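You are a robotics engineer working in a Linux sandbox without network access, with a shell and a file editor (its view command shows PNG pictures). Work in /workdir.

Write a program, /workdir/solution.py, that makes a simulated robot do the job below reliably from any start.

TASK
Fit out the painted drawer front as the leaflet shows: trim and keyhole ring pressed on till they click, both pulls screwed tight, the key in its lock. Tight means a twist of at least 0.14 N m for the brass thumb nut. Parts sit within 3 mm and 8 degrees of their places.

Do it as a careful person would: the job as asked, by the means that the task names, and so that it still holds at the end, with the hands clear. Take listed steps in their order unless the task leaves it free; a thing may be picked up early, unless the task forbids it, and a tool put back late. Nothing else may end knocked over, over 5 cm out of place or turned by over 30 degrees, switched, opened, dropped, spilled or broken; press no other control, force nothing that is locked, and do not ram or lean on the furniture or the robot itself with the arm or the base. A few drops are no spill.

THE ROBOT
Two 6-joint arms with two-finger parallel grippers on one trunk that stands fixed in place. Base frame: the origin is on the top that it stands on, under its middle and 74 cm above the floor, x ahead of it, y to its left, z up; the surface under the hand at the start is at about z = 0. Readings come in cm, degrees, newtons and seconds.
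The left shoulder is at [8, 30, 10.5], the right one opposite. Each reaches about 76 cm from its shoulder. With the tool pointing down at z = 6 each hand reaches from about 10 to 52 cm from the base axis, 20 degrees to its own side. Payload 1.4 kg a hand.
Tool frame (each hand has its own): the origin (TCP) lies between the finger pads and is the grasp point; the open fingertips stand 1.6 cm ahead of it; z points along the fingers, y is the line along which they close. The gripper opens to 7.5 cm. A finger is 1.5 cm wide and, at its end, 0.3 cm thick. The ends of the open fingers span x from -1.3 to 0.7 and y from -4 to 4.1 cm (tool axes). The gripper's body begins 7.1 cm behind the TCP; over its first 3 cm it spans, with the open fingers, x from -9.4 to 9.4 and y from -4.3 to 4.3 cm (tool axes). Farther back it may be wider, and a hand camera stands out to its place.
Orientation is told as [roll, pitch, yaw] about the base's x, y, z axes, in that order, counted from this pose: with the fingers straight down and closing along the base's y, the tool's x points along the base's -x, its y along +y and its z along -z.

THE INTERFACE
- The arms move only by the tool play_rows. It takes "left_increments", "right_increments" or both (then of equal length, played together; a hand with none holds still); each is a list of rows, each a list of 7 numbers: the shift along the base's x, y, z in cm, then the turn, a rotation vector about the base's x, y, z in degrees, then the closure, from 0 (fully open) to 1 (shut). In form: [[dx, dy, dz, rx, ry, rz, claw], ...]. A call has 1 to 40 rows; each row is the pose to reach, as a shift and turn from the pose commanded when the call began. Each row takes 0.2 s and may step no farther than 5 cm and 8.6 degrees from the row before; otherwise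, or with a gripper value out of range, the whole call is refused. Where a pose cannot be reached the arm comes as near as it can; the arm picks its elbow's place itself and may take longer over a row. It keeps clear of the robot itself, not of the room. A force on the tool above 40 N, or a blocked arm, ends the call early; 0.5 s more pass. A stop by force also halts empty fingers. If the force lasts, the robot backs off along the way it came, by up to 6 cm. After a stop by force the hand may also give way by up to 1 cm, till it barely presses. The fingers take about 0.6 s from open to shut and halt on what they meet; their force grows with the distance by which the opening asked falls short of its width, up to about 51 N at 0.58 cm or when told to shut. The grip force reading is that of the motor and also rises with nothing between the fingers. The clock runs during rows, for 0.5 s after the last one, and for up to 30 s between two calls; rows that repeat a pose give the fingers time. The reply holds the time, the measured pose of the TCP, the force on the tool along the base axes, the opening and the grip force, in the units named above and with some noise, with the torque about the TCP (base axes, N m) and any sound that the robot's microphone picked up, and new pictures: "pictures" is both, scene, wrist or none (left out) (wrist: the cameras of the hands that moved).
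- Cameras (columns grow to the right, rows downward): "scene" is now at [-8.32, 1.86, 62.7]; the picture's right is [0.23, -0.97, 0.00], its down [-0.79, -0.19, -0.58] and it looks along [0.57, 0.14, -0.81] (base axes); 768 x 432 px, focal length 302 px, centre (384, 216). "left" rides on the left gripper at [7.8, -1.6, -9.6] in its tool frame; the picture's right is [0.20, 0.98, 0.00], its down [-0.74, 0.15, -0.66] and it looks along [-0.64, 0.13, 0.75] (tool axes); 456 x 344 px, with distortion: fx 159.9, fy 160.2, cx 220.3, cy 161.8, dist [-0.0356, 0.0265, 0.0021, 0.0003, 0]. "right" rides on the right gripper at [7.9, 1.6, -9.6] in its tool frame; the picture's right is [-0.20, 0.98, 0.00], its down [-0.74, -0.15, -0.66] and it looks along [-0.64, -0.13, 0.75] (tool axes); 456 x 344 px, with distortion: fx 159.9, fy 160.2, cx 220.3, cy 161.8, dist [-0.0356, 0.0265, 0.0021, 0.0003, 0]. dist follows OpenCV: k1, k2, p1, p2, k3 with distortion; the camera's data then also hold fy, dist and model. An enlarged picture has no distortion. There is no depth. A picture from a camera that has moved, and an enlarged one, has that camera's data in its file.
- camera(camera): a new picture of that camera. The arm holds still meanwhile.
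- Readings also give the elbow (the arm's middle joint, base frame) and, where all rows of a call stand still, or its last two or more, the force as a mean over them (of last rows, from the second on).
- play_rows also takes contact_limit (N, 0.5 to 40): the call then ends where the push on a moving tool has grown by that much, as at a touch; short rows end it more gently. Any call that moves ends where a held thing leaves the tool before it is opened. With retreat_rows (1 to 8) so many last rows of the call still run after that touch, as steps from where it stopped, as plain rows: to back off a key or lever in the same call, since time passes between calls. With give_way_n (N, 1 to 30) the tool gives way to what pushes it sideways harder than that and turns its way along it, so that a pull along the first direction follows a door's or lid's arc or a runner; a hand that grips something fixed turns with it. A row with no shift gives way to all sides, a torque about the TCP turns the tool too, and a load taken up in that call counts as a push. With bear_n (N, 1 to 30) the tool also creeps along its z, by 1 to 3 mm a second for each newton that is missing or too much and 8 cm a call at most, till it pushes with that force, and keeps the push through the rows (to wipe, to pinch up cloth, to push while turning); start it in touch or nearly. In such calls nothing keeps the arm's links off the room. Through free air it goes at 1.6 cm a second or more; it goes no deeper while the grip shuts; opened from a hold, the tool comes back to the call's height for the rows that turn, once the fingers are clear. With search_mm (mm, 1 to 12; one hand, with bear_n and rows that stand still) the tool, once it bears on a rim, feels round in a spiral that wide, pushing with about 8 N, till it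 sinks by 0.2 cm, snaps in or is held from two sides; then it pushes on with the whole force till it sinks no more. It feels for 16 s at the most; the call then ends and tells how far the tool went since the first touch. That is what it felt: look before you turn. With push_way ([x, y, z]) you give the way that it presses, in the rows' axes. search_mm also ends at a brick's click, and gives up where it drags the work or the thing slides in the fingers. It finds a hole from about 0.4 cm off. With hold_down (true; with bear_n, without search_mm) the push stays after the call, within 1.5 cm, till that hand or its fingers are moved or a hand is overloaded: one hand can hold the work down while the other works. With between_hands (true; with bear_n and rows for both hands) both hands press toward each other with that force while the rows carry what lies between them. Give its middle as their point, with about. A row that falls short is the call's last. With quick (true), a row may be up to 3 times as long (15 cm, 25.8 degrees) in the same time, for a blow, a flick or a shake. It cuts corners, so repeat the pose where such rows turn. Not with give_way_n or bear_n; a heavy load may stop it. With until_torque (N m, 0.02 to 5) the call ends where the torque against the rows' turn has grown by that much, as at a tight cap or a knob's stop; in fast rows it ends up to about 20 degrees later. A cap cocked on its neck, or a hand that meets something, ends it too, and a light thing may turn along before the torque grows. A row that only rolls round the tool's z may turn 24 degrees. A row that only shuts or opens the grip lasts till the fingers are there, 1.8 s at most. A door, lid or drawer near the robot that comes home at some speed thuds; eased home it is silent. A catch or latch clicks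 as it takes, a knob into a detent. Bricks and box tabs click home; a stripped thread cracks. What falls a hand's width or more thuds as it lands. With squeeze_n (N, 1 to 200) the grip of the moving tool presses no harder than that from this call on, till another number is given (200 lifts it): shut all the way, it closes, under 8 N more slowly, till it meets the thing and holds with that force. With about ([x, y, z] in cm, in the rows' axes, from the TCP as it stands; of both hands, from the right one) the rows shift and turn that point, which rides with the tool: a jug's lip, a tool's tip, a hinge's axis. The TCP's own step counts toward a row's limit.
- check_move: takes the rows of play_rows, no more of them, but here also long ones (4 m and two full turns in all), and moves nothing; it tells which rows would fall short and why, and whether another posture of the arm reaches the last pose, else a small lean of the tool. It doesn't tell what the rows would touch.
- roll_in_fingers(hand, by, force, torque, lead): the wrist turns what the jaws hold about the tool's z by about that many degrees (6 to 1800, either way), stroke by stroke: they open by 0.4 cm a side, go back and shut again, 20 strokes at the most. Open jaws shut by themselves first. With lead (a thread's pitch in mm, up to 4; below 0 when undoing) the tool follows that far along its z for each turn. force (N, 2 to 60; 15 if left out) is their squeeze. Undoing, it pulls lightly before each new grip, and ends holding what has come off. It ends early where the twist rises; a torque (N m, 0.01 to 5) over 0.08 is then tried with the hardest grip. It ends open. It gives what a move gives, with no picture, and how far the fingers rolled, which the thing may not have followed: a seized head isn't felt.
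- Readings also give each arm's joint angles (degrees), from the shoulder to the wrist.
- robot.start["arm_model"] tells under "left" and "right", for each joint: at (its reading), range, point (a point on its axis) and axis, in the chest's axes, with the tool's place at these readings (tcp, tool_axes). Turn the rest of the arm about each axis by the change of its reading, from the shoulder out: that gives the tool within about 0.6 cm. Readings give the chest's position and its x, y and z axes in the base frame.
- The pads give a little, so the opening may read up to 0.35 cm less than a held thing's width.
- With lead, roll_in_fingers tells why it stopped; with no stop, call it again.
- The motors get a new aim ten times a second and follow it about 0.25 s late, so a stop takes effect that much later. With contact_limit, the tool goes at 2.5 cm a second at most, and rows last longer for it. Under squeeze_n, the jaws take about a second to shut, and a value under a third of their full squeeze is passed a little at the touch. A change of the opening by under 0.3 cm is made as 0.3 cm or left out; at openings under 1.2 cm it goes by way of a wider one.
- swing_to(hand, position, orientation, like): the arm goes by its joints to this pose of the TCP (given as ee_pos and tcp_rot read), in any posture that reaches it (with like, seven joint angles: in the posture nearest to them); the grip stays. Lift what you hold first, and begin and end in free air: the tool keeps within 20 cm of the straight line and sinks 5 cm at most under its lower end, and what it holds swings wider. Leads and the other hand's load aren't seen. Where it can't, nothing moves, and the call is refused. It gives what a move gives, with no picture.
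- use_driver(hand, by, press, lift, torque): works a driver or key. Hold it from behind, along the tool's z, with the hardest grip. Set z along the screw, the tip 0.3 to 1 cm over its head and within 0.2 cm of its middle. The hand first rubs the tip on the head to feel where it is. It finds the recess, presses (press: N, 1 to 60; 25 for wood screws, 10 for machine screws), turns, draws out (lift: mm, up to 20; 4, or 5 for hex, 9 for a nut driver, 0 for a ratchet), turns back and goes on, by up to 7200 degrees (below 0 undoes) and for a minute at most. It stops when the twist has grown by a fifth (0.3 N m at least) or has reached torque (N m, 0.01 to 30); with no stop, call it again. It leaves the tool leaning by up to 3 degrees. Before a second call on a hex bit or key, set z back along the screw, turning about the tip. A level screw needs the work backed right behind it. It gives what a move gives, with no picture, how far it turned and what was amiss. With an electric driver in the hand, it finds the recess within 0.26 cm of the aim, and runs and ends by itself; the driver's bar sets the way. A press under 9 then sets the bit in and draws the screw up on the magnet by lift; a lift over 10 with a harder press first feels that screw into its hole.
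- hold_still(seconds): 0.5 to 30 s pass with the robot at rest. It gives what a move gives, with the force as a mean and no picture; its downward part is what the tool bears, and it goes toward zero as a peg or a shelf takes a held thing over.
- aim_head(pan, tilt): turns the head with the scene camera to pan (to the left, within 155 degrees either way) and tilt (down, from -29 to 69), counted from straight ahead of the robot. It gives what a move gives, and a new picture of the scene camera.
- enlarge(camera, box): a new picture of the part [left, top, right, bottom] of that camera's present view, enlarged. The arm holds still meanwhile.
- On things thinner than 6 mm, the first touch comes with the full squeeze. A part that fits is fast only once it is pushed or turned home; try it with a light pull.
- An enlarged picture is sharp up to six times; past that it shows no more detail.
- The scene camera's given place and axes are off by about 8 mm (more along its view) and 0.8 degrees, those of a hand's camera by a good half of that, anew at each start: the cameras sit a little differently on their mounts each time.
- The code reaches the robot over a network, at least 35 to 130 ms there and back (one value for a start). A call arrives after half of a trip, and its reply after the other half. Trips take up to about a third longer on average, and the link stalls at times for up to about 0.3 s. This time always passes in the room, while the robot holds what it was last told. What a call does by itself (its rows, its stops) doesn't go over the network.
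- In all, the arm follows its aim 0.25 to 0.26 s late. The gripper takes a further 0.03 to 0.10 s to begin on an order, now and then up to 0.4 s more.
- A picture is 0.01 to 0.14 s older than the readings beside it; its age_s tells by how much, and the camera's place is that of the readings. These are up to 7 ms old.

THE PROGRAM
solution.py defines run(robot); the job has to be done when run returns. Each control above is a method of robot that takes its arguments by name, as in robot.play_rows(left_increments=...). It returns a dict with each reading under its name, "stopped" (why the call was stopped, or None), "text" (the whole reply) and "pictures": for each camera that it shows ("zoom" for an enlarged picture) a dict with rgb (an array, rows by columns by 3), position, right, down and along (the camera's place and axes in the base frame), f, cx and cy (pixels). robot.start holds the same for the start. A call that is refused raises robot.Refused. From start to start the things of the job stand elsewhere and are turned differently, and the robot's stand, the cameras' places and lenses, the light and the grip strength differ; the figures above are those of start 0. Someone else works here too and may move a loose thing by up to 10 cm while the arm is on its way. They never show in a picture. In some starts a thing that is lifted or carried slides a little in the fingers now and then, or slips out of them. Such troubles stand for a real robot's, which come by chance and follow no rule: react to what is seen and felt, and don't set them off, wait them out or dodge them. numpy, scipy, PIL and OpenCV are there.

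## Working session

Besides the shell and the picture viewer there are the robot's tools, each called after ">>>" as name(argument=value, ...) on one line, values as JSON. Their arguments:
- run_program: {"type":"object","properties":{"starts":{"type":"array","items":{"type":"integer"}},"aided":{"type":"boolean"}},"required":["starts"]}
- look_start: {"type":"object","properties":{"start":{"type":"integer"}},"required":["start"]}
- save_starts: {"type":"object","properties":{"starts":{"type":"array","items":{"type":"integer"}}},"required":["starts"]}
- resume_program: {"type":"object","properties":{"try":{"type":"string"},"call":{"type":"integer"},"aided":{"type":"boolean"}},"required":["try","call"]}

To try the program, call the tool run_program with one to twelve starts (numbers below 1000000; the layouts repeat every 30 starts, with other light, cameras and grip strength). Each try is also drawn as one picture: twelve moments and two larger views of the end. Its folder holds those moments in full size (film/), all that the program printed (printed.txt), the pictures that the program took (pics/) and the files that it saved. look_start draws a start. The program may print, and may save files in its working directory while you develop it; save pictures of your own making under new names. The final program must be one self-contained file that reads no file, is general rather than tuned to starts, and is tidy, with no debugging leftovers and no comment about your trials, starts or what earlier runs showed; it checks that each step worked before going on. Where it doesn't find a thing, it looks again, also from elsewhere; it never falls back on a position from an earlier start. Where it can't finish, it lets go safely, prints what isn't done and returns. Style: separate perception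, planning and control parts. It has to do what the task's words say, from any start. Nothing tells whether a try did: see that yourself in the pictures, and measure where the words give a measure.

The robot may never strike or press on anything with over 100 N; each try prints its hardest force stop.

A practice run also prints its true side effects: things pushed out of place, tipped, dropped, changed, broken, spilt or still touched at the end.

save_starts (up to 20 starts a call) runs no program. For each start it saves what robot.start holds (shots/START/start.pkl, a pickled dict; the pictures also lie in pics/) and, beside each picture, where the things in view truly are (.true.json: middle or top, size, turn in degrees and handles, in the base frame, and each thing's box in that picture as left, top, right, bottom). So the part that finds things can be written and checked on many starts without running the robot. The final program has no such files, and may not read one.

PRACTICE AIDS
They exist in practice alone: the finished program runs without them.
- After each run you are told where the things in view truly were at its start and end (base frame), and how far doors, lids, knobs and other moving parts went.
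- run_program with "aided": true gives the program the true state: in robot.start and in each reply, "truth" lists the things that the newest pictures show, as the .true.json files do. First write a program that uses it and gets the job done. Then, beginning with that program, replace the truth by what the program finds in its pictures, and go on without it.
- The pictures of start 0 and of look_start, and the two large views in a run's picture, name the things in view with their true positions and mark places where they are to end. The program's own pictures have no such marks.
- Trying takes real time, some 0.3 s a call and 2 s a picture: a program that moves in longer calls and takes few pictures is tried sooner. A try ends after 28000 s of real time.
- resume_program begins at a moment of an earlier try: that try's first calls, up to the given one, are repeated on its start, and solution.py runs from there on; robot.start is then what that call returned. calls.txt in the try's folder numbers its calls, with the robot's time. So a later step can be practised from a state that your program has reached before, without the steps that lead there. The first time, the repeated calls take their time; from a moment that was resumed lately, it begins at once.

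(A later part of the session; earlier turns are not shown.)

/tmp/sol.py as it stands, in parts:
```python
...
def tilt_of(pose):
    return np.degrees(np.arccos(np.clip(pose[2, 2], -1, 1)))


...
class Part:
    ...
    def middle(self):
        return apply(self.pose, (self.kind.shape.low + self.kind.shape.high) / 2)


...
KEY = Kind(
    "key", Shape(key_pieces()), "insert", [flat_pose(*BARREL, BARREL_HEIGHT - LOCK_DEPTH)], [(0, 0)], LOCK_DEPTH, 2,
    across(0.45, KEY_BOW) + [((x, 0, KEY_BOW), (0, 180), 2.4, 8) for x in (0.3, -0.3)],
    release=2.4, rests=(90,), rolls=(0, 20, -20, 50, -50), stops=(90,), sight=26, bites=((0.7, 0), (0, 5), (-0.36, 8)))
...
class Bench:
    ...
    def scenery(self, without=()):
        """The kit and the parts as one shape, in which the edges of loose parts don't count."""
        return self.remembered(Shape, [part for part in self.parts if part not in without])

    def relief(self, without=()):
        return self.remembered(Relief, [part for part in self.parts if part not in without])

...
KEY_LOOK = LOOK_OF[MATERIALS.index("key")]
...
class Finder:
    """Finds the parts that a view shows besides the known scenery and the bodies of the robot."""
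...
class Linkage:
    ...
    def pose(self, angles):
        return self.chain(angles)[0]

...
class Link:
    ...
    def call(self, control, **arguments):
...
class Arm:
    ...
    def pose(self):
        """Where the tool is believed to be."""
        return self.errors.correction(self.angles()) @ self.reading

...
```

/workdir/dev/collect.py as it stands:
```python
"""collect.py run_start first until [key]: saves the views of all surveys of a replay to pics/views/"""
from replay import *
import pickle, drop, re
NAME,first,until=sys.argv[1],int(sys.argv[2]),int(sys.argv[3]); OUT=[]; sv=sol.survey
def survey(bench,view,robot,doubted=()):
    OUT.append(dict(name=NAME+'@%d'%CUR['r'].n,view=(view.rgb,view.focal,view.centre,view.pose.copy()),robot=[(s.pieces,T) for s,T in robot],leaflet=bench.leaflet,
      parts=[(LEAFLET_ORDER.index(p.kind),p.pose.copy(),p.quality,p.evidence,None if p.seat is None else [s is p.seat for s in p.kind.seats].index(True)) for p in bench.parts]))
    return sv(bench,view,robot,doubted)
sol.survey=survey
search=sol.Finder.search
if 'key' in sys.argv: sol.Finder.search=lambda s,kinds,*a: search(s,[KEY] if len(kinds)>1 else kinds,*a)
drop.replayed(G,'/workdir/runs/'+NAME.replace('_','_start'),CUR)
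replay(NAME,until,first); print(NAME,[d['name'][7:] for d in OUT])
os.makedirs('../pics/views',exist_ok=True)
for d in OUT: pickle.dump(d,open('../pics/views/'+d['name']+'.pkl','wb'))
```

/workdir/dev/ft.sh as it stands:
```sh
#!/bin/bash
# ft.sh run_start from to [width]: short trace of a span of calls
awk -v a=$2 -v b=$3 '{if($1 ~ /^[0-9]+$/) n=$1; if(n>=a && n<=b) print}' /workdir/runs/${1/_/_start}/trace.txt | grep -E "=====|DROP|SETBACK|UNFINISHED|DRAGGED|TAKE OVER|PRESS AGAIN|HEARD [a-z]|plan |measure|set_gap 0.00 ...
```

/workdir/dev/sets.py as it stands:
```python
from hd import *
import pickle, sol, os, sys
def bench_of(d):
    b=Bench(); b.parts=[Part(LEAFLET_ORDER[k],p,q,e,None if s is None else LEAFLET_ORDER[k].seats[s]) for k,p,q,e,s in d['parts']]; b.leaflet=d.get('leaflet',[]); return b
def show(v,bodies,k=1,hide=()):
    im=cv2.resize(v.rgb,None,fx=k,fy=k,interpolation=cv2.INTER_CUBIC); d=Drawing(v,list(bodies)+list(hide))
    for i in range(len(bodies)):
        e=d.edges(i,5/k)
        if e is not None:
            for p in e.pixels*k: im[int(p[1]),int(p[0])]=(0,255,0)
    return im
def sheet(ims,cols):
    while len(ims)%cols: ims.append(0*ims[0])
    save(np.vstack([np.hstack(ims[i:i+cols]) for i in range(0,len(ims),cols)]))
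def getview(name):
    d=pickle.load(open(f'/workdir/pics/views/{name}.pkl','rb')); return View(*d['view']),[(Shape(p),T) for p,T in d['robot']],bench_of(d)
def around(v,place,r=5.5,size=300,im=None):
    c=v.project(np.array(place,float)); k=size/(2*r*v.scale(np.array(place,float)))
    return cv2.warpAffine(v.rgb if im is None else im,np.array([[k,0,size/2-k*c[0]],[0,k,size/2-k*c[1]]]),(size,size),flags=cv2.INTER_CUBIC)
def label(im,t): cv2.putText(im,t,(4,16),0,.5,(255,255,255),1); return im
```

View /workdir/pics/o.png

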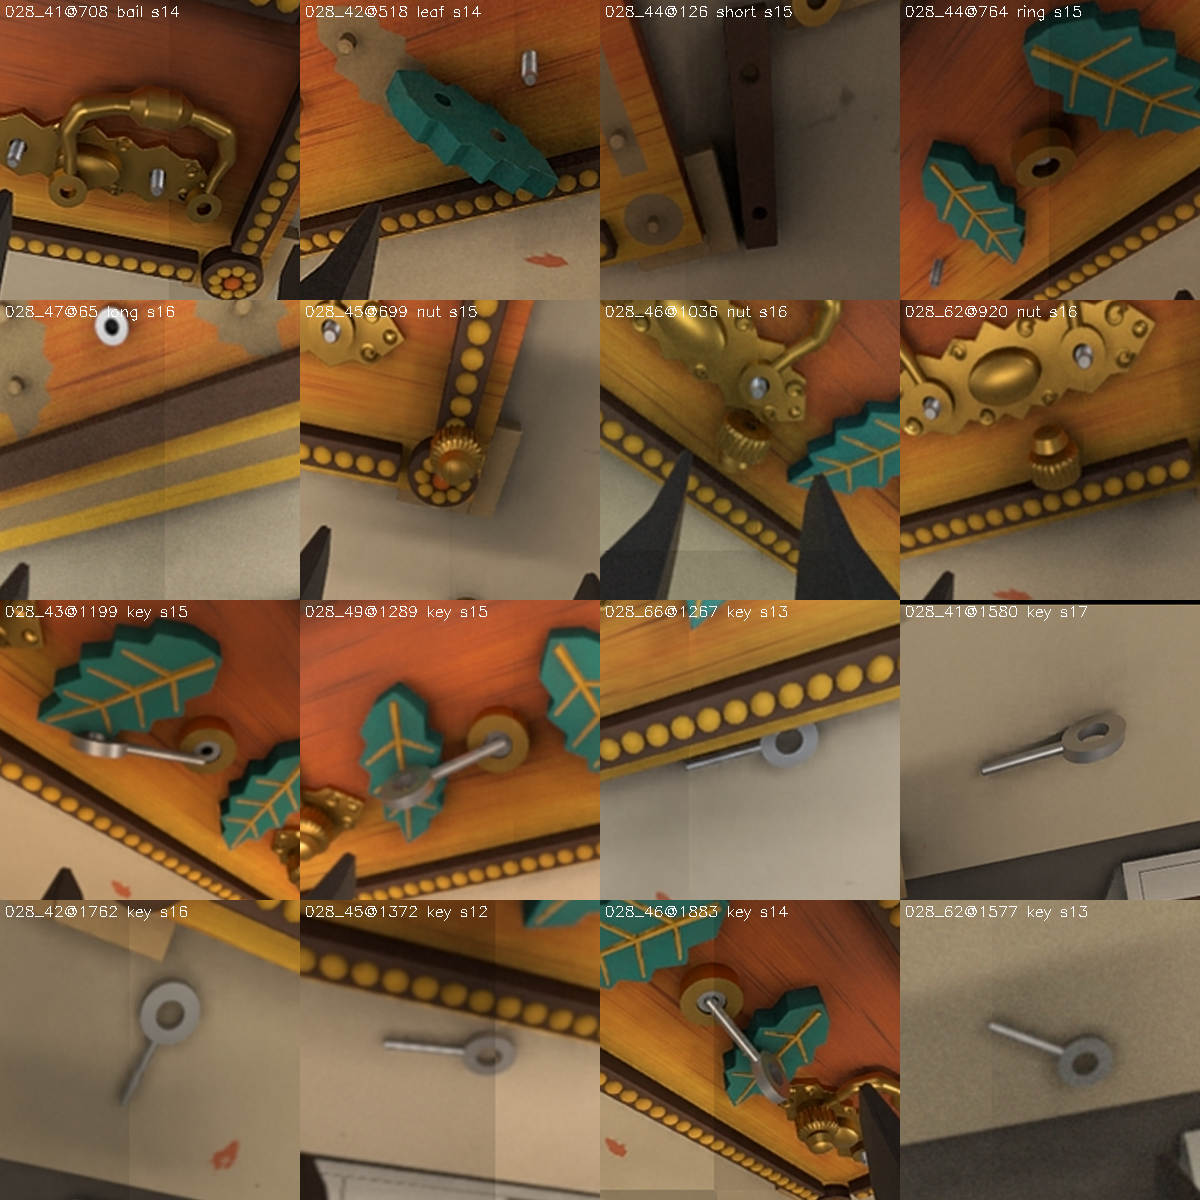

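```bash
cd /workdir
dev/ft.sh 028_41 1560 1600 150 | head -9; echo; dev/ft.sh 028_66 1256 1330 150 | head -6; cd dev; cat > t.py <<'E'
from sets import *
C=[('028_43@1199',(2,-2,1),'key'),('028_49@1289',(0,-2,1),'key'),('028_66@1267',(10.3,-5.6,-1.7),'key'),('028_41@1580',(16.2,-30,-1.2),'key'),
('028_42@1762',(14,-19,-1.7),'key'),('028_45@1372',(12.4,-5.9,-1.7),'key'),('028_46@1883',(0.4,2.4,1.9),'key'),('028_62@1577',(18.3,-25.7,-1.7),'key')]
ims=[]
for n,p,k in C:
    v,r,b=getview(n); b.parts=[q for q in b.parts if q.kind is not KEY]; f=Finder(v,b.scenery(),b.relief(),r)
    ims.append(label(cv2.cvtColor((127+127*around(f.coarse,p,6.5,300,im=f.odds[KEY_LOOK]).clip(-1,1)).astype('u1'),cv2.COLOR_GRAY2RGB),n))
    print(n,*['%s t%.0f r%.0f q%.2f'%(p.middle().round(1),tilt_of(p.pose),np.degrees(np.arcsin(p.pose[2,1])),p.quality) for p in (x[0] for x in f.search([KEY]))])
sheet(ims,4)
E
python3 t.py
```

```text
1560 set_gap .00 [20.3 -38.4 2.8] y102 l17 gap.43 g56.3
1561 DROP l key [20.3 -38.4 .25]
1563 SETBACK the held thing left the tool
1580 plan key [16.4 -28.0 -1.9] y12 t5 q1.0 right cost 4.0 take [16.4 -27.8 2.9] y102 l17 -> seat [.4 0. -1.2] y0 t0 [.4 -.18 3.7] y90 l22
1583 measure m.78 -> key [16.4 -28.0 -1.9] y12 t5 q.00
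1587 SETBACK the key isn't where it was seen

1256 DROP t key [8.4 -8.3 3.3]
1258 SETBACK the held thing left the tool
 key [-30.3 -19.6 -2.6] y-83 t82 q.32 
1275 SETBACK the key can't be taken where it lies
028_43@1199 [ 2.3 -2.2  1. ] t94 r-33 q0.32
028_49@1289 [ 0.4 -2.7  1.8] t85 r-22 q0.39
028_66@1267
028_41@1580
028_42@1762 [ 14.  -18.9  -1.8] t91 r-0 q0.57
028_45@1372
028_46@1883 [0.1 1.1 2.2] t75 r56 q0.32
028_62@1577 [ 18.3 -25.7  -1.8] t90 r-0 q0.62
```

View /workdir/pics/o.png

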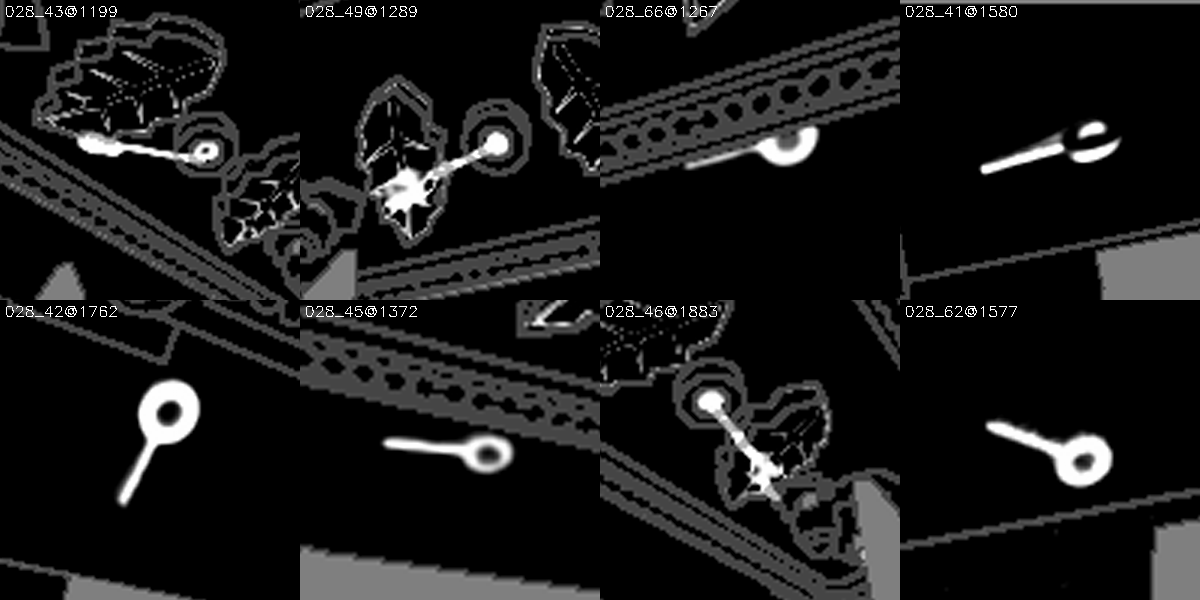

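```bash
cd /workdir && wc -l src/*.py && cat src/p35*.py
```

```text
    15 src/p00_head.py
   100 src/p10_geometry.py
    98 src/p20_shapes.py
   164 src/p25_kit.py
   115 src/p27_parts.py
   127 src/p28_bench.py
   318 src/p30_vision.py
   271 src/p35_finding.py
    90 src/p50_kinematics.py
    79 src/p55_errors.py
   328 src/p60_planning.py
   105 src/p65_link.py
   225 src/p70_arm.py
   439 src/p80_hand.py
   189 src/p90_job.py
  2663 total


# ======================================================================================
# Perception: finding the kit and its loose parts
# ======================================================================================

# The tones of the parts' materials, how widely they scatter, and the materials that have them.
LOOKS = [((0.28, 1.0, 2.35), (0.07, 0.22, 0.17), ("brass", "brass_face", "bore", "gold", "orange")),
         ((0.29, 0.41, 2.05), (0.06, 0.1, 0.17), ("walnut", "walnut_side")),
         ((-0.7, -0.18, 2.3), (0.2, 0.2, 0.18), ("teal", "teal_side")),
         ((0.0, 0.03, 2.43), (0.04, 0.09, 0.15), ("key", "key_face"))]
LOOK_OF = np.array([next((i for i, look in enumerate(LOOKS) if name in look[2]), -1) for name in MATERIALS])
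KEY_LOOK = LOOK_OF[MATERIALS.index("key")]
GROUND_SCATTER = np.array([0.035, 0.08, 0.13], np.float32)
SEARCHED = rectangle(30, 55, (5, 0))


def within(points, outline):
    return np.all((points[..., :2] > outline.min(axis=0)) & (points[..., :2] < outline.max(axis=0)), axis=-1)


def socket_of(kind, pose):
    """The holder or the lock, if this is the key and it stands there."""
    return next((socket for socket in KEY_SOCKETS
                 if kind is KEY and tilt_of(pose) < 45 and np.linalg.norm((pose - socket)[:2, 3]) < 0.8), None)


def in_holder(kind, pose):
    return socket_of(kind, pose) is KEY_IN_HOLDER


def leeway(kind, pose):
    """The covariance of the pose of a part that is believed to rest so."""
    if socket_of(kind, pose) is not None:
        rise, tilt = (0.02, 3) if in_holder(kind, pose) else (0.15, 1.5)
        return spread(np.array([0.03, 0.03, rise]), np.array([tilt, tilt, 10]), lever=Z_AXIS)
    tilt = (3 if abs(pose[2, 0]) > 0.99 else 15) if kind is KEY else 3 if tilt_of(pose) < 5 else 8
    middle = (kind is KEY) * KEY_BOW / 2 * pose[:3, 2]
    return spread(np.array([0.5, 0.5, 0.15]), np.array([tilt, tilt, 10]), lever=middle)


def find_kit(view):
    """The fit of the kit to a view given in the base frame, by way of the board's paint."""
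    cell, half = 0.5, 140
    places = np.dstack([*(np.indices((2 * half, 2 * half)) - half) * cell + [[[30]], [[0]]],
                        np.full((2 * half, 2 * half), -TABLE_LEVEL)])
    pixels = view.project(places)
    warmth = tones(view.sample(pixels))[..., :2].sum(axis=2)
    painted = (warmth > np.median(warmth) + 0.7) & view.inside(pixels)
    guesses = []
    for yaw in range(-45, 46, 3):
        stencil = np.zeros((121, 121), np.float32)
        corners = apply(flat_pose(0, 0, 0, yaw), at_height(BOARD_OUTLINE, 0))[:, 1::-1] / cell + 60
        cv2.fillPoly(stencil, [np.round(corners).astype(np.int32)], 1)
        stencil = 2 * stencil - cv2.dilate(stencil, np.ones((9, 9)))
        cover = cv2.filter2D(painted.astype(np.float32), -1, stencil, borderType=cv2.BORDER_CONSTANT)
        guesses.append((cover.max(), flat_pose(*places.reshape(-1, 3)[cover.argmax()], yaw)))
    guess = max(guesses, key=lambda guess: guess[0])[1]
    return fit_shape([view], KIT, guess, spread(np.array([1.5, 1.5, 0.8]), np.array([0.8, 0.8, 2])), 9, enough=0.8, tries=12)


def find_leaflet(view):
    """The pose of the leaflet that stands behind the sheet, by the brightness of its margin."""
    along, ends = np.linspace(0.05, 0.95, 10), np.ones(10)
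    shares, widths = np.r_[along, along, ends, 0 * ends], np.r_[ends, -ends, 2 * along - 1, 2 * along - 1]
    outward = leaflet_points(np.repeat([0, 0, 1, -1], 10) / 60, np.repeat([1, -1, 0, 0], 10) / 42)
    places = np.array(list(itertools.product(np.arange(23.5, 36, 0.4), np.arange(-25, 25, 0.5), [TABLE_LEVEL])))
    guesses = []
    for yaw in range(-10, 11, 2):
        inner, outer = (view.project(places[:, None] + apply(flat_pose(0, 0, 0, yaw), leaflet_points(shares, widths) + side * outward))
                        for side in SIGNS[::-1])
        steps = np.clip(tones(view.sample(inner))[..., 2] - tones(view.sample(outer))[..., 2], -0.1, 0.1)
        scores = (steps * view.inside(outer)).sum(axis=1)
        guesses.append((scores.max(), flat_pose(*places[scores.argmax()], yaw)))
    return max(guesses, key=lambda guess: guess[0])[1]


def smooth_field(places, values, scatter, usual):
    """A polynomial function of place through most of the usual values, which stays level beyond them."""
    places = np.clip(places[:, :2], places[usual, :2].min(axis=0), places[usual, :2].max(axis=0))
    x, y = ((places - places[usual].mean(axis=0)) / (places[usual].std(axis=0) + 2)).T.astype(np.float32)
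    terms = np.stack([np.ones_like(x), x, y, x * x, x * y, y * y, x ** 3, x ** 4], axis=1)
    middle, some = np.median(values[usual], axis=0), np.flatnonzero(usual)[::usual.sum() // 2000 + 1]
    factors = np.zeros((8, 3))
    for width in (8, 5, 3, 2, 1.5, 1.5):
        misses = (values[some] - middle - terms[some] @ factors) / (scatter * width)
        weighted = terms[some] / (1 + (misses ** 2).sum(axis=1, keepdims=True)) ** 2
        factors = np.linalg.solve(weighted.T @ terms[some] + 2 * np.eye(8), weighted.T @ (values[some] - middle))
    return middle + terms @ factors.astype(np.float32)


class Finder:
    """Finds the parts that a view shows besides the known scenery and the bodies of the robot."""

    def __init__(self, view, scenery, relief, robot):
        self.view, self.scenery, self.relief, self.robot = view, [(scenery, np.eye(4))], relief, robot
        self.coarse = coarse = view.halved() if view.focal > 250 else view
        drawing = Drawing(coarse, self.scenery + robot)
        materials, self.levels = drawing.material_map(), drawing.level_map()
        self.places = coarse.on_level(np.dstack(np.indices(materials.shape)[::-1]) + 0.5, self.levels[..., None])
        tone = tones(coarse.smooth)
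        sheet = materials == MATERIALS.index("sheet")
        if sheet.sum() > 200:
            tone += tones(COLOURS["sheet"]) - np.median(tone[sheet], axis=0)
        self.table = materials == MATERIALS.index("table")
        self.strangeness = np.full(materials.shape, np.nan, np.float32)
        for name in (*GROUNDS, "ply_edge", "block_side", "paint_side"):
            shown = materials == MATERIALS.index(name)
            usual = within(self.places[shown], rectangle(24, 49, (3, 0)))
            if usual.sum() > 30:
                expected = smooth_field(self.places[shown], tone[shown], GROUND_SCATTER, usual)
                self.strangeness[shown] = np.linalg.norm((tone[shown] - expected) / GROUND_SCATTER, axis=1)
        unlike = np.array([np.linalg.norm((tone - np.float32(mean)) / np.float32(scatter), axis=2) for mean, scatter, _ in LOOKS])
        glaring = tone[..., 2] > LOOKS[KEY_LOOK][0][2]
        unlike[KEY_LOOK, glaring] = np.linalg.norm((tone[glaring] - LOOKS[KEY_LOOK][0])[:, :2] / LOOKS[KEY_LOOK][1][:2], axis=1)
        odds, on_parts = np.minimum(self.strangeness, 4.0) - unlike, LOOK_OF[materials] >= 0
        odds[KEY_LOOK, on_parts] = (np.minimum(unlike[:KEY_LOOK].min(axis=0), 4.0) - unlike[KEY_LOOK])[on_parts]
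        self.odds = np.clip(np.nan_to_num(odds) / 1.5, -1, 1)
        borders = cv2.morphologyEx(materials, cv2.MORPH_GRADIENT, np.ones((3, 3))) > 0
        self.odds[:, borders] *= 0.45

    def clutter(self):
        """A relief of the foreign things on the table, whose height is guessed."""
        pixels = self.coarse.project(Relief.places())
        foreign = self.coarse.sample(pixels, (self.table & (self.strangeness > 2.5)).astype(np.uint8)) * self.coarse.inside(pixels)
        foreign = cv2.morphologyEx(foreign, cv2.MORPH_OPEN, Relief.brush(0.9))
        foreign = cv2.morphologyEx(foreign, cv2.MORPH_CLOSE, np.ones((31, 31)))
        relief = Relief()
        relief.heights += 4 * foreign
        return relief

    def stencils(self, kind, pose):
        """The corner of a window round the part, and for each look the pixels in it that would have it."""
        low, high = self.coarse.window(apply(pose, kind.shape.corners), 1)
        looks = LOOK_OF[Drawing(self.coarse.cropped(low, high), [(kind.shape, pose)]).material_map()]
        return low, [(look, (looks == look).astype(np.float32)) for look in np.unique(looks) if look >= 0]

    def support(self, kind, pose, reach):
        """The best shift of the part within the reach, the pixels that then speak for it, and its area."""
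        low, stencils = self.stencils(kind, pose)
        if not stencils:
            return np.zeros(2), 0, 1
        first = np.maximum(low - reach, 0)
        last = low + stencils[0][1].shape[::-1] + reach
        window = np.s_[first[1]:last[1], first[0]:last[0]]
        odds = self.odds[(slice(None), *window)]
        higher = self.levels[window] > apply(pose, kind.shape.points)[:, 2].min() + 0.5
        least = np.where(higher, -0.15, -1).astype(np.float32)
        shared = odds[[look for look, _ in stencils]].max(axis=0)
        votes = sum(cv2.matchTemplate(np.maximum((odds[look] + shared) / 2, least), stencil, cv2.TM_CCORR)
                    for look, stencil in stencils)
        _, most, _, corner = cv2.minMaxLoc(votes)
        return first + corner - low, most, sum(stencil.sum() for _, stencil in stencils)

    def guesses(self, kind, rows, columns):
        """The likeliest poses of a kind of part on a blob of pixels."""
        pixels, level = np.c_[columns, rows] + 0.5, self.levels[rows, columns].min()
        places = self.coarse.on_level(pixels, level + 0.7)
        middle, centre = places.mean(axis=0), (kind.shape.low + kind.shape.high) / 2
        along = np.linalg.eigh(np.cov(places[:, :2].T))[1][:, 1]
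        reach = np.maximum(np.ptp(pixels, axis=0) / 2, 2.2 * (kind is KEY) * self.coarse.scale(middle)).astype(int) + 3
        best, step = [], 30 if max(kind.shape.high - kind.shape.low) < 4 else 10 if kind is KEY else 15
        for tilt, roll in itertools.product(kind.rests, kind.rolls):
            found = []
            for yaw in np.arange(0, 360 / (kind.symmetry if tilt % 180 == 0 else 1), step):
                turns = [np.degrees(np.arctan2(along[1], along[0])) + yaw, tilt, roll]
                axes = Rotation.from_euler("ZYZ", turns, degrees=True).as_matrix()
                height = level - ((kind.shape.points - centre) @ axes[2]).min()
                pose = make_pose(axes, self.coarse.on_level(pixels.mean(axis=0), height) - axes @ centre)
                shift, votes, area = self.support(kind, pose, reach)
                if area > 6 * len(pixels) and kind is not KEY:
                    break
                target = self.coarse.on_level(pixels.mean(axis=0) + shift, height)
                found.append((votes / self.coarse.scale(middle) ** 2, votes / area, make_pose(axes, target - axes @ centre)))
            best += sorted(found, key=lambda guess: -guess[0])[:1 + (tilt % 180 > 0) if kind.spins > 1 else 4]
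        return best

    def counted_off(self, kind, pose):
        """A moulding's beads all look alike: shifts it by as many of them as puts its ends where the picture shows them."""
        beads, shifts = round(2 * kind.shape.high[1]), np.arange(-4, 5) * BEAD_PITCH
        middles = np.outer(np.arange(beads + 8) - (beads + 7) / 2, BEAD_PITCH * Y_AXIS)
        places = apply(pose, middles[:, None] + box_points((-0.35, -0.2, 0.1), (0.35, 0.2, 1.0)))
        pixels = self.coarse.project(places)
        odds = self.coarse.sample(pixels, self.odds[:2].max(axis=0)) * self.coarse.inside(pixels)
        sums = np.convolve(odds.reshape(-1, 4, 2).min(axis=2).mean(axis=1), np.ones(beads), "valid")
        return pose @ flat_pose(0, shifts[np.argmax(sums - 0.25 * np.abs(shifts))], 0)

    def fitted(self, kind, pose, expected=False):
        """The part of this kind that fits best near the pose. If it isn't expected there, its colours must fit too."""
        if kind is KEY and tilt_of(pose) < 30 and socket_of(kind, pose) is None:
            return Part(kind, pose, 0.0)
        width = 0.7 * self.view.scale(pose[:3, 3])
        view = self.view.cropped(*self.view.window(apply(pose, kind.shape.corners), width + 12))
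        fit = fit_shape([view], kind.shape, pose, leeway(kind, pose), width, self.scenery, self.robot,
                        SURE_QUALITY if expected else 0, 12 if kind is KEY else 5)
        if kind in MOULDINGS:
            fit.pose = self.counted_off(kind, fit.pose)
        _, votes, area = self.support(kind, fit.pose, 0)
        quality = fit.match * (1 if expected else min(1, max(votes, 0) / area / 0.6))
        return Part(kind, fit.pose, quality, max(votes, 1) * (max(fit.match, 0.01) / self.coarse.scale(pose[:3, 3])) ** 2)

    def refitted(self, part):
        """The part as this picture shows it, if it still lies about where it was believed to."""
        socket = socket_of(part.kind, part.pose)
        if socket is not None:
            return max((self.fitted(KEY, pose, True) for pose in turns_of(socket, 8)[:4]), key=lambda fit: fit.quality)
        best = self.fitted(part.kind, part.pose, True)
        while LEAST_QUALITY < best.quality < 0.85:
            better = self.fitted(part.kind, best.pose, True)
            if better.quality < best.quality + 0.03:
                break
            best = better
        return best

    def explain(self, kinds, rows, columns):
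        """The parts that could make a blob, the likeliest first."""
        guesses = [(*guess, kind) for kind in kinds for guess in self.guesses(kind, rows, columns) if guess[1] > 0.15]
        most = max((guess[0] for guess in guesses), default=0)
        parts = [self.fitted(kind, landing) for area, _, pose, kind in guesses if area > 0.55 * most
                 for landing in self.relief.landings(kind.shape, pose, pose[:3, 3] - self.view.pose[:3, 3])]
        parts = [part for part in parts if part.quality > LEAST_QUALITY and self.view.shows(part.outline())]
        return sorted(parts, key=lambda part: -part.evidence)

    def strike_out(self, part, blobs):
        drawn = Drawing(self.coarse, [(part.kind.shape, part.pose)]).ids > 0
        about = cv2.dilate(drawn.astype(np.uint8), np.ones((5, 5))) > 0
        self.odds[:, drawn], self.strangeness[about], blobs[about] = 0, 0, 0

    def search(self, kinds, expected=()):
        """For each thing in view that may be one of these kinds of part, the ways to explain it."""
        looks = list({LOOK_OF[MATERIALS.index(piece.material)] for kind in kinds for piece in kind.shape.pieces} - {-1})
        blobs = ((self.odds[looks].max(axis=0) > 0.5) & within(self.places, SEARCHED)).astype(np.uint8)
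        blobs = cv2.morphologyEx(cv2.morphologyEx(blobs, cv2.MORPH_CLOSE, np.ones((3, 3))), cv2.MORPH_OPEN, np.ones((3, 3)))
        refits = [self.refitted(part) for part in expected]
        things = [[part] for part in refits if part.is_sure()]
        for thing in things:
            self.strike_out(thing[0], blobs)
        for _ in range(60):
            count, labels, sizes, middles = cv2.connectedComponentsWithStats(blobs)
            areas = [size / self.coarse.scale(self.places[int(row), int(column)]) ** 2
                     for size, (column, row) in zip(sizes[1:, cv2.CC_STAT_AREA], middles[1:])]
            if count < 2 or max(areas) < 1.0:
                break
            rows, columns = np.nonzero(labels == 1 + np.argmax(areas))
            parts = self.explain(kinds, rows, columns)
            if parts:
                things.append(parts)
                self.strike_out(parts[0], blobs)
            else:
                blobs[rows, columns] = 0
        for part in refits:
            same = [thing for thing in things if np.linalg.norm(thing[0].middle() - part.middle()) < 1.5]
            if not same:
                things.append([part])
            elif part.quality > LEAST_QUALITY and not part.is_sure():
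                same[0][:] = sorted([*same[0], part], key=lambda other: -other.evidence)
        return things


def survey(bench, view, robot, doubted=()):
    """Adds to the bench the parts that the view shows, and looks anew at those in doubt."""
    kinds = [kind for kind in LEAFLET_ORDER if kind is not KEY and bench.free_seats(kind)] or [KEY]
    hidden = (Drawing(view, robot).ids > 0).astype(np.uint8)
    plain = [part for part in bench.loose() if view.shows(part.outline()) and view.scale(part.middle()) > 10
             and view.sample(view.project(part.outline()[None]), hidden).mean() < 0.2]
    expected = [part for part in bench.loose() if part in doubted or part in plain and part.quality < SURE_QUALITY]
    finder = Finder(view, bench.scenery(expected), bench.relief(expected), robot)
    if KEY in kinds and all(part in expected for part in bench.loose(KEY)):
        expected += [part for part in (Part(KEY, socket) for socket in KEY_SOCKETS) if view.shows(part.outline())]
    bench.revise(finder.search(kinds, expected), expected)
    return finder
```

```bash
cd /workdir && cat src/p27*.py src/p28*.py
```

```text
@dataclass(eq=False)
class Kind:
    """A kind of part. Its frame has its origin under it and z up, as it sits on the board."""
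    name: str
    shape: Shape
    fixing: str            # "click", "lay", "screw" or "insert"
    seats: list            # its places on the board
    holes: list            # where it goes over its pegs, studs or barrel
    entry: float           # the height above its seat at which it first meets them
    symmetry: int          # how many turns about z leave it looking the same
    pinches: list          # (middle of the pads, the tool's turns about z, width, cost); turn 0 closes along y
    floor: float = 0.25    # fingertips that come from above stay over this
    play: float = 1.4      # the fingers come opened this much wider than it is
    release: float = 0.8   # and leave it opened this much wider
    drop: float = 0.0      # it is let go this high above its seat
    rests: tuple = (0,)    # the tilts about y at which it may be found
    rolls: tuple = (0,)    # and its turns about z when it lies so tilted
    stops: tuple = (0,)    # the tilts at which it may be put down for a new grasp
    rights: float = 0.0    # let go at this tilt, it still falls back on its base
    sight: float = 0.0     # the camera sees its lower end from this many degrees off its axis
    bites: tuple = ((0, 0), (-0.36, 5))    # (how much farther the fingers may reach than the pinch says, cost)

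    @property
    def spins(self):
        """The turns about z that stand in for further pinches of a round part."""
        return self.symmetry if self.symmetry > 2 else 1

    def hole_offsets(self, pose, seat):
        """How far the holes of a part in this pose are from their places on the seat."""
        holes = at_height(self.holes, 0)
        return apply(pose, holes) - apply(nearest_turn(seat, self.symmetry, pose), holes)

    def is_on(self, pose, seat):
        """Whether a part in this pose has gone onto the pegs, studs or barrel of the seat."""
        offsets = self.hole_offsets(pose, seat)
        highest = {"lay": 0.35, "screw": self.entry + 0.2}.get(self.fixing, self.entry - 0.2)
        aside, turn = np.linalg.norm(offsets[:, :2], axis=1).max(), step_between(pose, nearest_turn(seat, self.symmetry, pose))[5]
        placed = aside < 0.6 and abs(turn) < 7 if self.fixing == "insert" else aside < 0.35
        return placed and tilt_of(pose) < 10 and offsets[:, 2].max() < highest


LEAST_QUALITY, SURE_QUALITY = 0.3, 0.72


@dataclass(eq=False)
class Part:
    kind: Kind
    pose: np.ndarray
    quality: float = 0.5   # how well a picture has shown it to lie so
    evidence: float = 1.0  # how much of that picture it explains
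    seat: np.ndarray = None

    def is_sure(self):
        """A tilted part looks much alike at other tilts, so it takes a better match to be sure of it."""
        return self.quality > (SURE_QUALITY if tilt_of(self.pose) < 15 else 0.9)

    def has_fallen_over(self):
        return self.kind in MOULDINGS and tilt_of(self.pose) > 45

    def outline(self):
        return apply(self.pose, self.kind.shape.skin)

    def middle(self):
        return apply(self.pose, (self.kind.shape.low + self.kind.shape.high) / 2)


def across(width, z, places=(0,), pegs=np.inf):
    """Pinches across a long part, the dearer the farther they are from its middle."""
    return [((0, y, z), (90, -90), width, 0.4 * abs(y) + 6 * (y / pegs) ** 2) for y in places]


def mirrored(y):
    return [(0, s * y) for s in SIGNS]


PULL_Y = sum(STUD_YS) / 2
NUT_SEAT_Z = PLATE_THICKNESS + EYE_THICKNESS
LONG_MOULDING = Kind(
    "long moulding", Shape(moulding_pieces(40)), "click", [flat_pose(s * LONG_SEAT_X, 0, 0) for s in SIGNS],
    mirrored(LONG_PEG), PEG_HEIGHT, 2, across(1.56, 0.65, (0, 2, -2, 4, -4, 7, -7), LONG_PEG), rests=(0, 90, 165))
SHORT_MOULDING = Kind(
    "short moulding", Shape(moulding_pieces(10)), "click", [flat_pose(0, s * SHORT_SEAT_Y, 0, 90) for s in SIGNS],
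    mirrored(SHORT_PEG), PEG_HEIGHT, 2, across(1.56, 0.65, (0, 1.5, -1.5, 3, -3), SHORT_PEG), rests=(0, 90, 165))
MOULDINGS = [LONG_MOULDING, SHORT_MOULDING]
ROSETTE = Kind(
    "rosette", Shape(rosette_pieces()), "click",
    [flat_pose(s * LONG_SEAT_X, t * SHORT_SEAT_Y, 0) for s in SIGNS for t in SIGNS],
    [(0, 0)], PEG_HEIGHT, 8, [((0, 0, 0.65), (0, 15, 30), 3.38, 0)], rests=(0, 37, 90, 180), stops=(0, 90, 180), rights=45)
LEAVES = [Kind(
    name, Shape(leaf_pieces(s)), "click", [flat_pose(LEAF_SEAT[0], s * LEAF_SEAT[1], 0)],
    (np.array(LEAF_PEGS) - LEAF_SEAT) * [1, s], PEG_HEIGHT, 1, [((0, 0, 0.65), (s * 22, s * 22 + 180), 3.7, 0)])
    for name, s in (("left leaf", 1), ("right leaf", -1))]
RING = Kind(
    "keyhole ring", Shape(washer(1.3, 0.62, 0.9, "brass", "brass_face")), "click", [flat_pose(*BARREL, 0)],
    [(0, 0)], BARREL_HEIGHT, 24, [((0, 0, 0.6), (0,), 2.58, 0)], floor=0.2,
    rests=(0, 45, 90), stops=(0, 90), rights=45)
PLATE = Kind(
    "back plate", Shape(plate_pieces()), "lay", [flat_pose(STUD_X, s * PULL_Y, 0) for s in SIGNS],
    mirrored(EYE_SPACING), STUD_HEIGHT, 2, across(3.8, 0.2), floor=-0.3, play=0.9, drop=0.55)
BAIL = Kind(
    "bail", Shape(bail_pieces()), "lay", [flat_pose(STUD_X, s * PULL_Y, PLATE_THICKNESS) for s in SIGNS],
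    mirrored(EYE_SPACING), STUD_HEIGHT - PLATE_THICKNESS, 1, [((-4.3, 0, 0.3), (90, -90), 1.54, 0)], floor=-0.15, drop=0.15)
NUT = Kind(
    "thumb nut", Shape(nut_pieces()), "screw", [flat_pose(STUD_X, s * y, NUT_SEAT_Z) for s in SIGNS for y in STUD_YS],
    [(0, 0)], STUD_HEIGHT - NUT_SEAT_Z, 24, [((0, 0, 0.6), (0,), 2.2, 0)], floor=0.2, drop=0.55,
    rests=(0, 90, 120), stops=(0, 90, 120), rights=30)
KEY = Kind(
    "key", Shape(key_pieces()), "insert", [flat_pose(*BARREL, BARREL_HEIGHT - LOCK_DEPTH)], [(0, 0)], LOCK_DEPTH, 2,
    across(0.45, KEY_BOW) + [((x, 0, KEY_BOW), (0, 180), 2.4, 8) for x in (0.3, -0.3)],
    release=2.4, rests=(90,), rolls=(0, 20, -20, 50, -50), stops=(90,), sight=26, bites=((0.7, 0), (0, 5), (-0.36, 8)))
KEY_IN_HOLDER, BESIDE_HOLDER = flat_pose(*KEY_HOLDER, SHEET_LEVEL), np.array([-3.8, 10.5, 0.1])
KEY_SOCKETS = [KEY_IN_HOLDER, *KEY.seats]
LEAFLET_ORDER = [*MOULDINGS, ROSETTE, *LEAVES, RING, PLATE, BAIL, NUT, KEY]


class Relief:
    """The heights of things that stand on the table, on a grid."""
    CELL, CORNER, CELLS = 0.15, np.array([-36.0, -66.0]), (560, 880)

    def __init__(self, pieces=()):
        self.heights = np.full(self.CELLS, TABLE_LEVEL, np.float32)
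        for piece in sorted(pieces, key=lambda piece: piece.points[:, 2].max()):
            cells = (((piece.points[:, :2] - self.CORNER) / self.CELL - 0.5)[:, ::-1] * 16).astype(np.int32)
            outline = cv2.convexHull(cells) if piece.normal is None else cells
            cv2.fillPoly(self.heights, [outline], float(piece.points[:, 2].max()), shift=4)
        self.widened = {}

    @classmethod
    def places(cls):
        """The middle of each cell, on the table."""
        grid = (np.stack(np.indices(cls.CELLS, np.float32), axis=-1) + 0.5) * cls.CELL + cls.CORNER
        return np.dstack([grid, np.full(cls.CELLS, TABLE_LEVEL)])

    @classmethod
    def brush(cls, radius):
        size = 2 * int(round(radius / cls.CELL)) + 1
        return cv2.getStructuringElement(cv2.MORPH_ELLIPSE, (size, size))

    def height(self, points, margin=0.0):
        """The greatest height within the margin round each point; with a margin below zero, the least."""
        if margin not in self.widened:
            self.widened[margin] = (cv2.dilate if margin > 0 else cv2.erode)(self.heights, self.brush(abs(margin)))
        rows, columns = (np.clip(((points[..., axis] - self.CORNER[axis]) / self.CELL).astype(int), 0, self.CELLS[axis] - 1)
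                         for axis in range(2))
        return self.widened[margin][rows, columns]

    def clearance(self, points, margin=0.0):
        """How far the lowest point of each set of points stays above things."""
        return (points[..., 2] - self.height(points, margin)).min(axis=-1)

    def unsunk(self, shape, pose):
        """The pose, raised where it has been measured a little too low."""
        depth = -self.clearance(apply(pose, shape.skin), -0.3)
        return raised(pose, depth * (0 < depth < 0.45))

    def landings(self, shape, pose, way):
        """The poses, along the way through the given one, in which the shape comes to lie on something."""
        way = way / -way[2]
        poses = np.array([shifted(pose, way * depth) for depth in np.arange(-6, 6, 0.2)])
        rooms = self.clearance(carry_points(poses, shape.skin), -0.15)
        touches = np.flatnonzero((rooms[:-1] > 0) & (rooms[1:] <= 0))
        return [shifted(poses[index], way * min(rooms[index], 0.2)) for index in touches]

    def flat_spots(self, radius):
        """Places on and in front of the sheet where a disc of that radius would lie flat."""
        spots = np.array(list(itertools.product(np.arange(-18, 20), np.arange(-40, 41))))
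        disc = np.vstack([circle(r, count=int(10 * r) + 1) for r in np.arange(radius, 0, -0.6)])
        heights = self.height(spots[:, None] + disc, 0.45)
        return np.c_[spots, heights[:, 0]][np.ptp(heights, axis=1) < 0.05]


class Bench:
    """What is known to be on the table."""

    def __init__(self):
        self.parts, self.refuted, self.made = [], [], {}
        self.leaflet, self.clutter = [], Relief()
        self.expect_key()

    def expect_key(self):
        """The key is hard to make out from afar, so it is looked for in its holder."""
        if not any(part.kind is KEY for part in self.parts):
            self.parts.append(Part(KEY, KEY_IN_HOLDER, 1.0))

    def loose(self, kind=None):
        return [part for part in self.parts if part.seat is None and kind in (None, part.kind)]

    def free_seats(self, kind):
        return [seat for seat in kind.seats if not any(part.seat is seat for part in self.parts)]

    def seats_under(self, part):
        return [seat for seat in self.free_seats(part.kind) if part.kind.is_on(part.pose, seat)]

    def knows_all(self, quality=0.0):
        """Whether as many loose parts have been seen, and that well, as the board has free seats for."""
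        return sum(part.quality > quality for part in self.loose()) == sum(len(self.free_seats(kind)) for kind in LEAFLET_ORDER)

    def forget(self, part):
        self.parts = [other for other in self.parts if other is not part]

    def refute(self, part):
        """Forgets a part that hasn't been where or as it was seen, and distrusts its place."""
        self.forget(part)
        self.refuted.append(part.middle())

    def doubts(self, part):
        return sum(np.linalg.norm(place - part.middle()) < 2 for place in self.refuted)

    def revise(self, things, outdated):
        """Takes in newly seen things, each a list of the parts that it may be, the likeliest first.

        Each thing becomes one part at most, and of each kind no more are kept than the board has seats for.
        """
        things = things + [[part] for part in self.loose() if part not in outdated]
        options = []
        for index, thing in enumerate(things):
            options += [(part.quality * (part.evidence / thing[0].evidence) ** 2 * 0.8 ** self.doubts(part), index, part)
                        for part in thing]
        chosen = {}
        for merit, index, part in sorted(options, key=lambda option: -option[0]):
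            room = len(self.free_seats(part.kind)) - sum(other.kind is part.kind for other in chosen.values())
            if index not in chosen and room > 0 and merit > LEAST_QUALITY:
                chosen[index] = part
        self.parts = [part for part in self.parts if part.seat is not None] + list(chosen.values())

    def remembered(self, make, parts):
        key = (make, len(self.leaflet), *((part.kind.name, part.pose.tobytes(), part.seat is None) for part in parts))
        if key not in self.made:
            pieces = KIT.pieces + self.leaflet
            for part in parts:
                pieces += moved(part.kind.shape.pieces, part.pose, 0 if part.seat is None else 0.3)
            self.made = dict([*self.made.items()][-3:] + [(key, make(pieces))])
        return self.made[key]

    def scenery(self, without=()):
        """The kit and the parts as one shape, in which the edges of loose parts don't count."""
        return self.remembered(Shape, [part for part in self.parts if part not in without])

    def relief(self, without=()):
        return self.remembered(Relief, [part for part in self.parts if part not in without])
```

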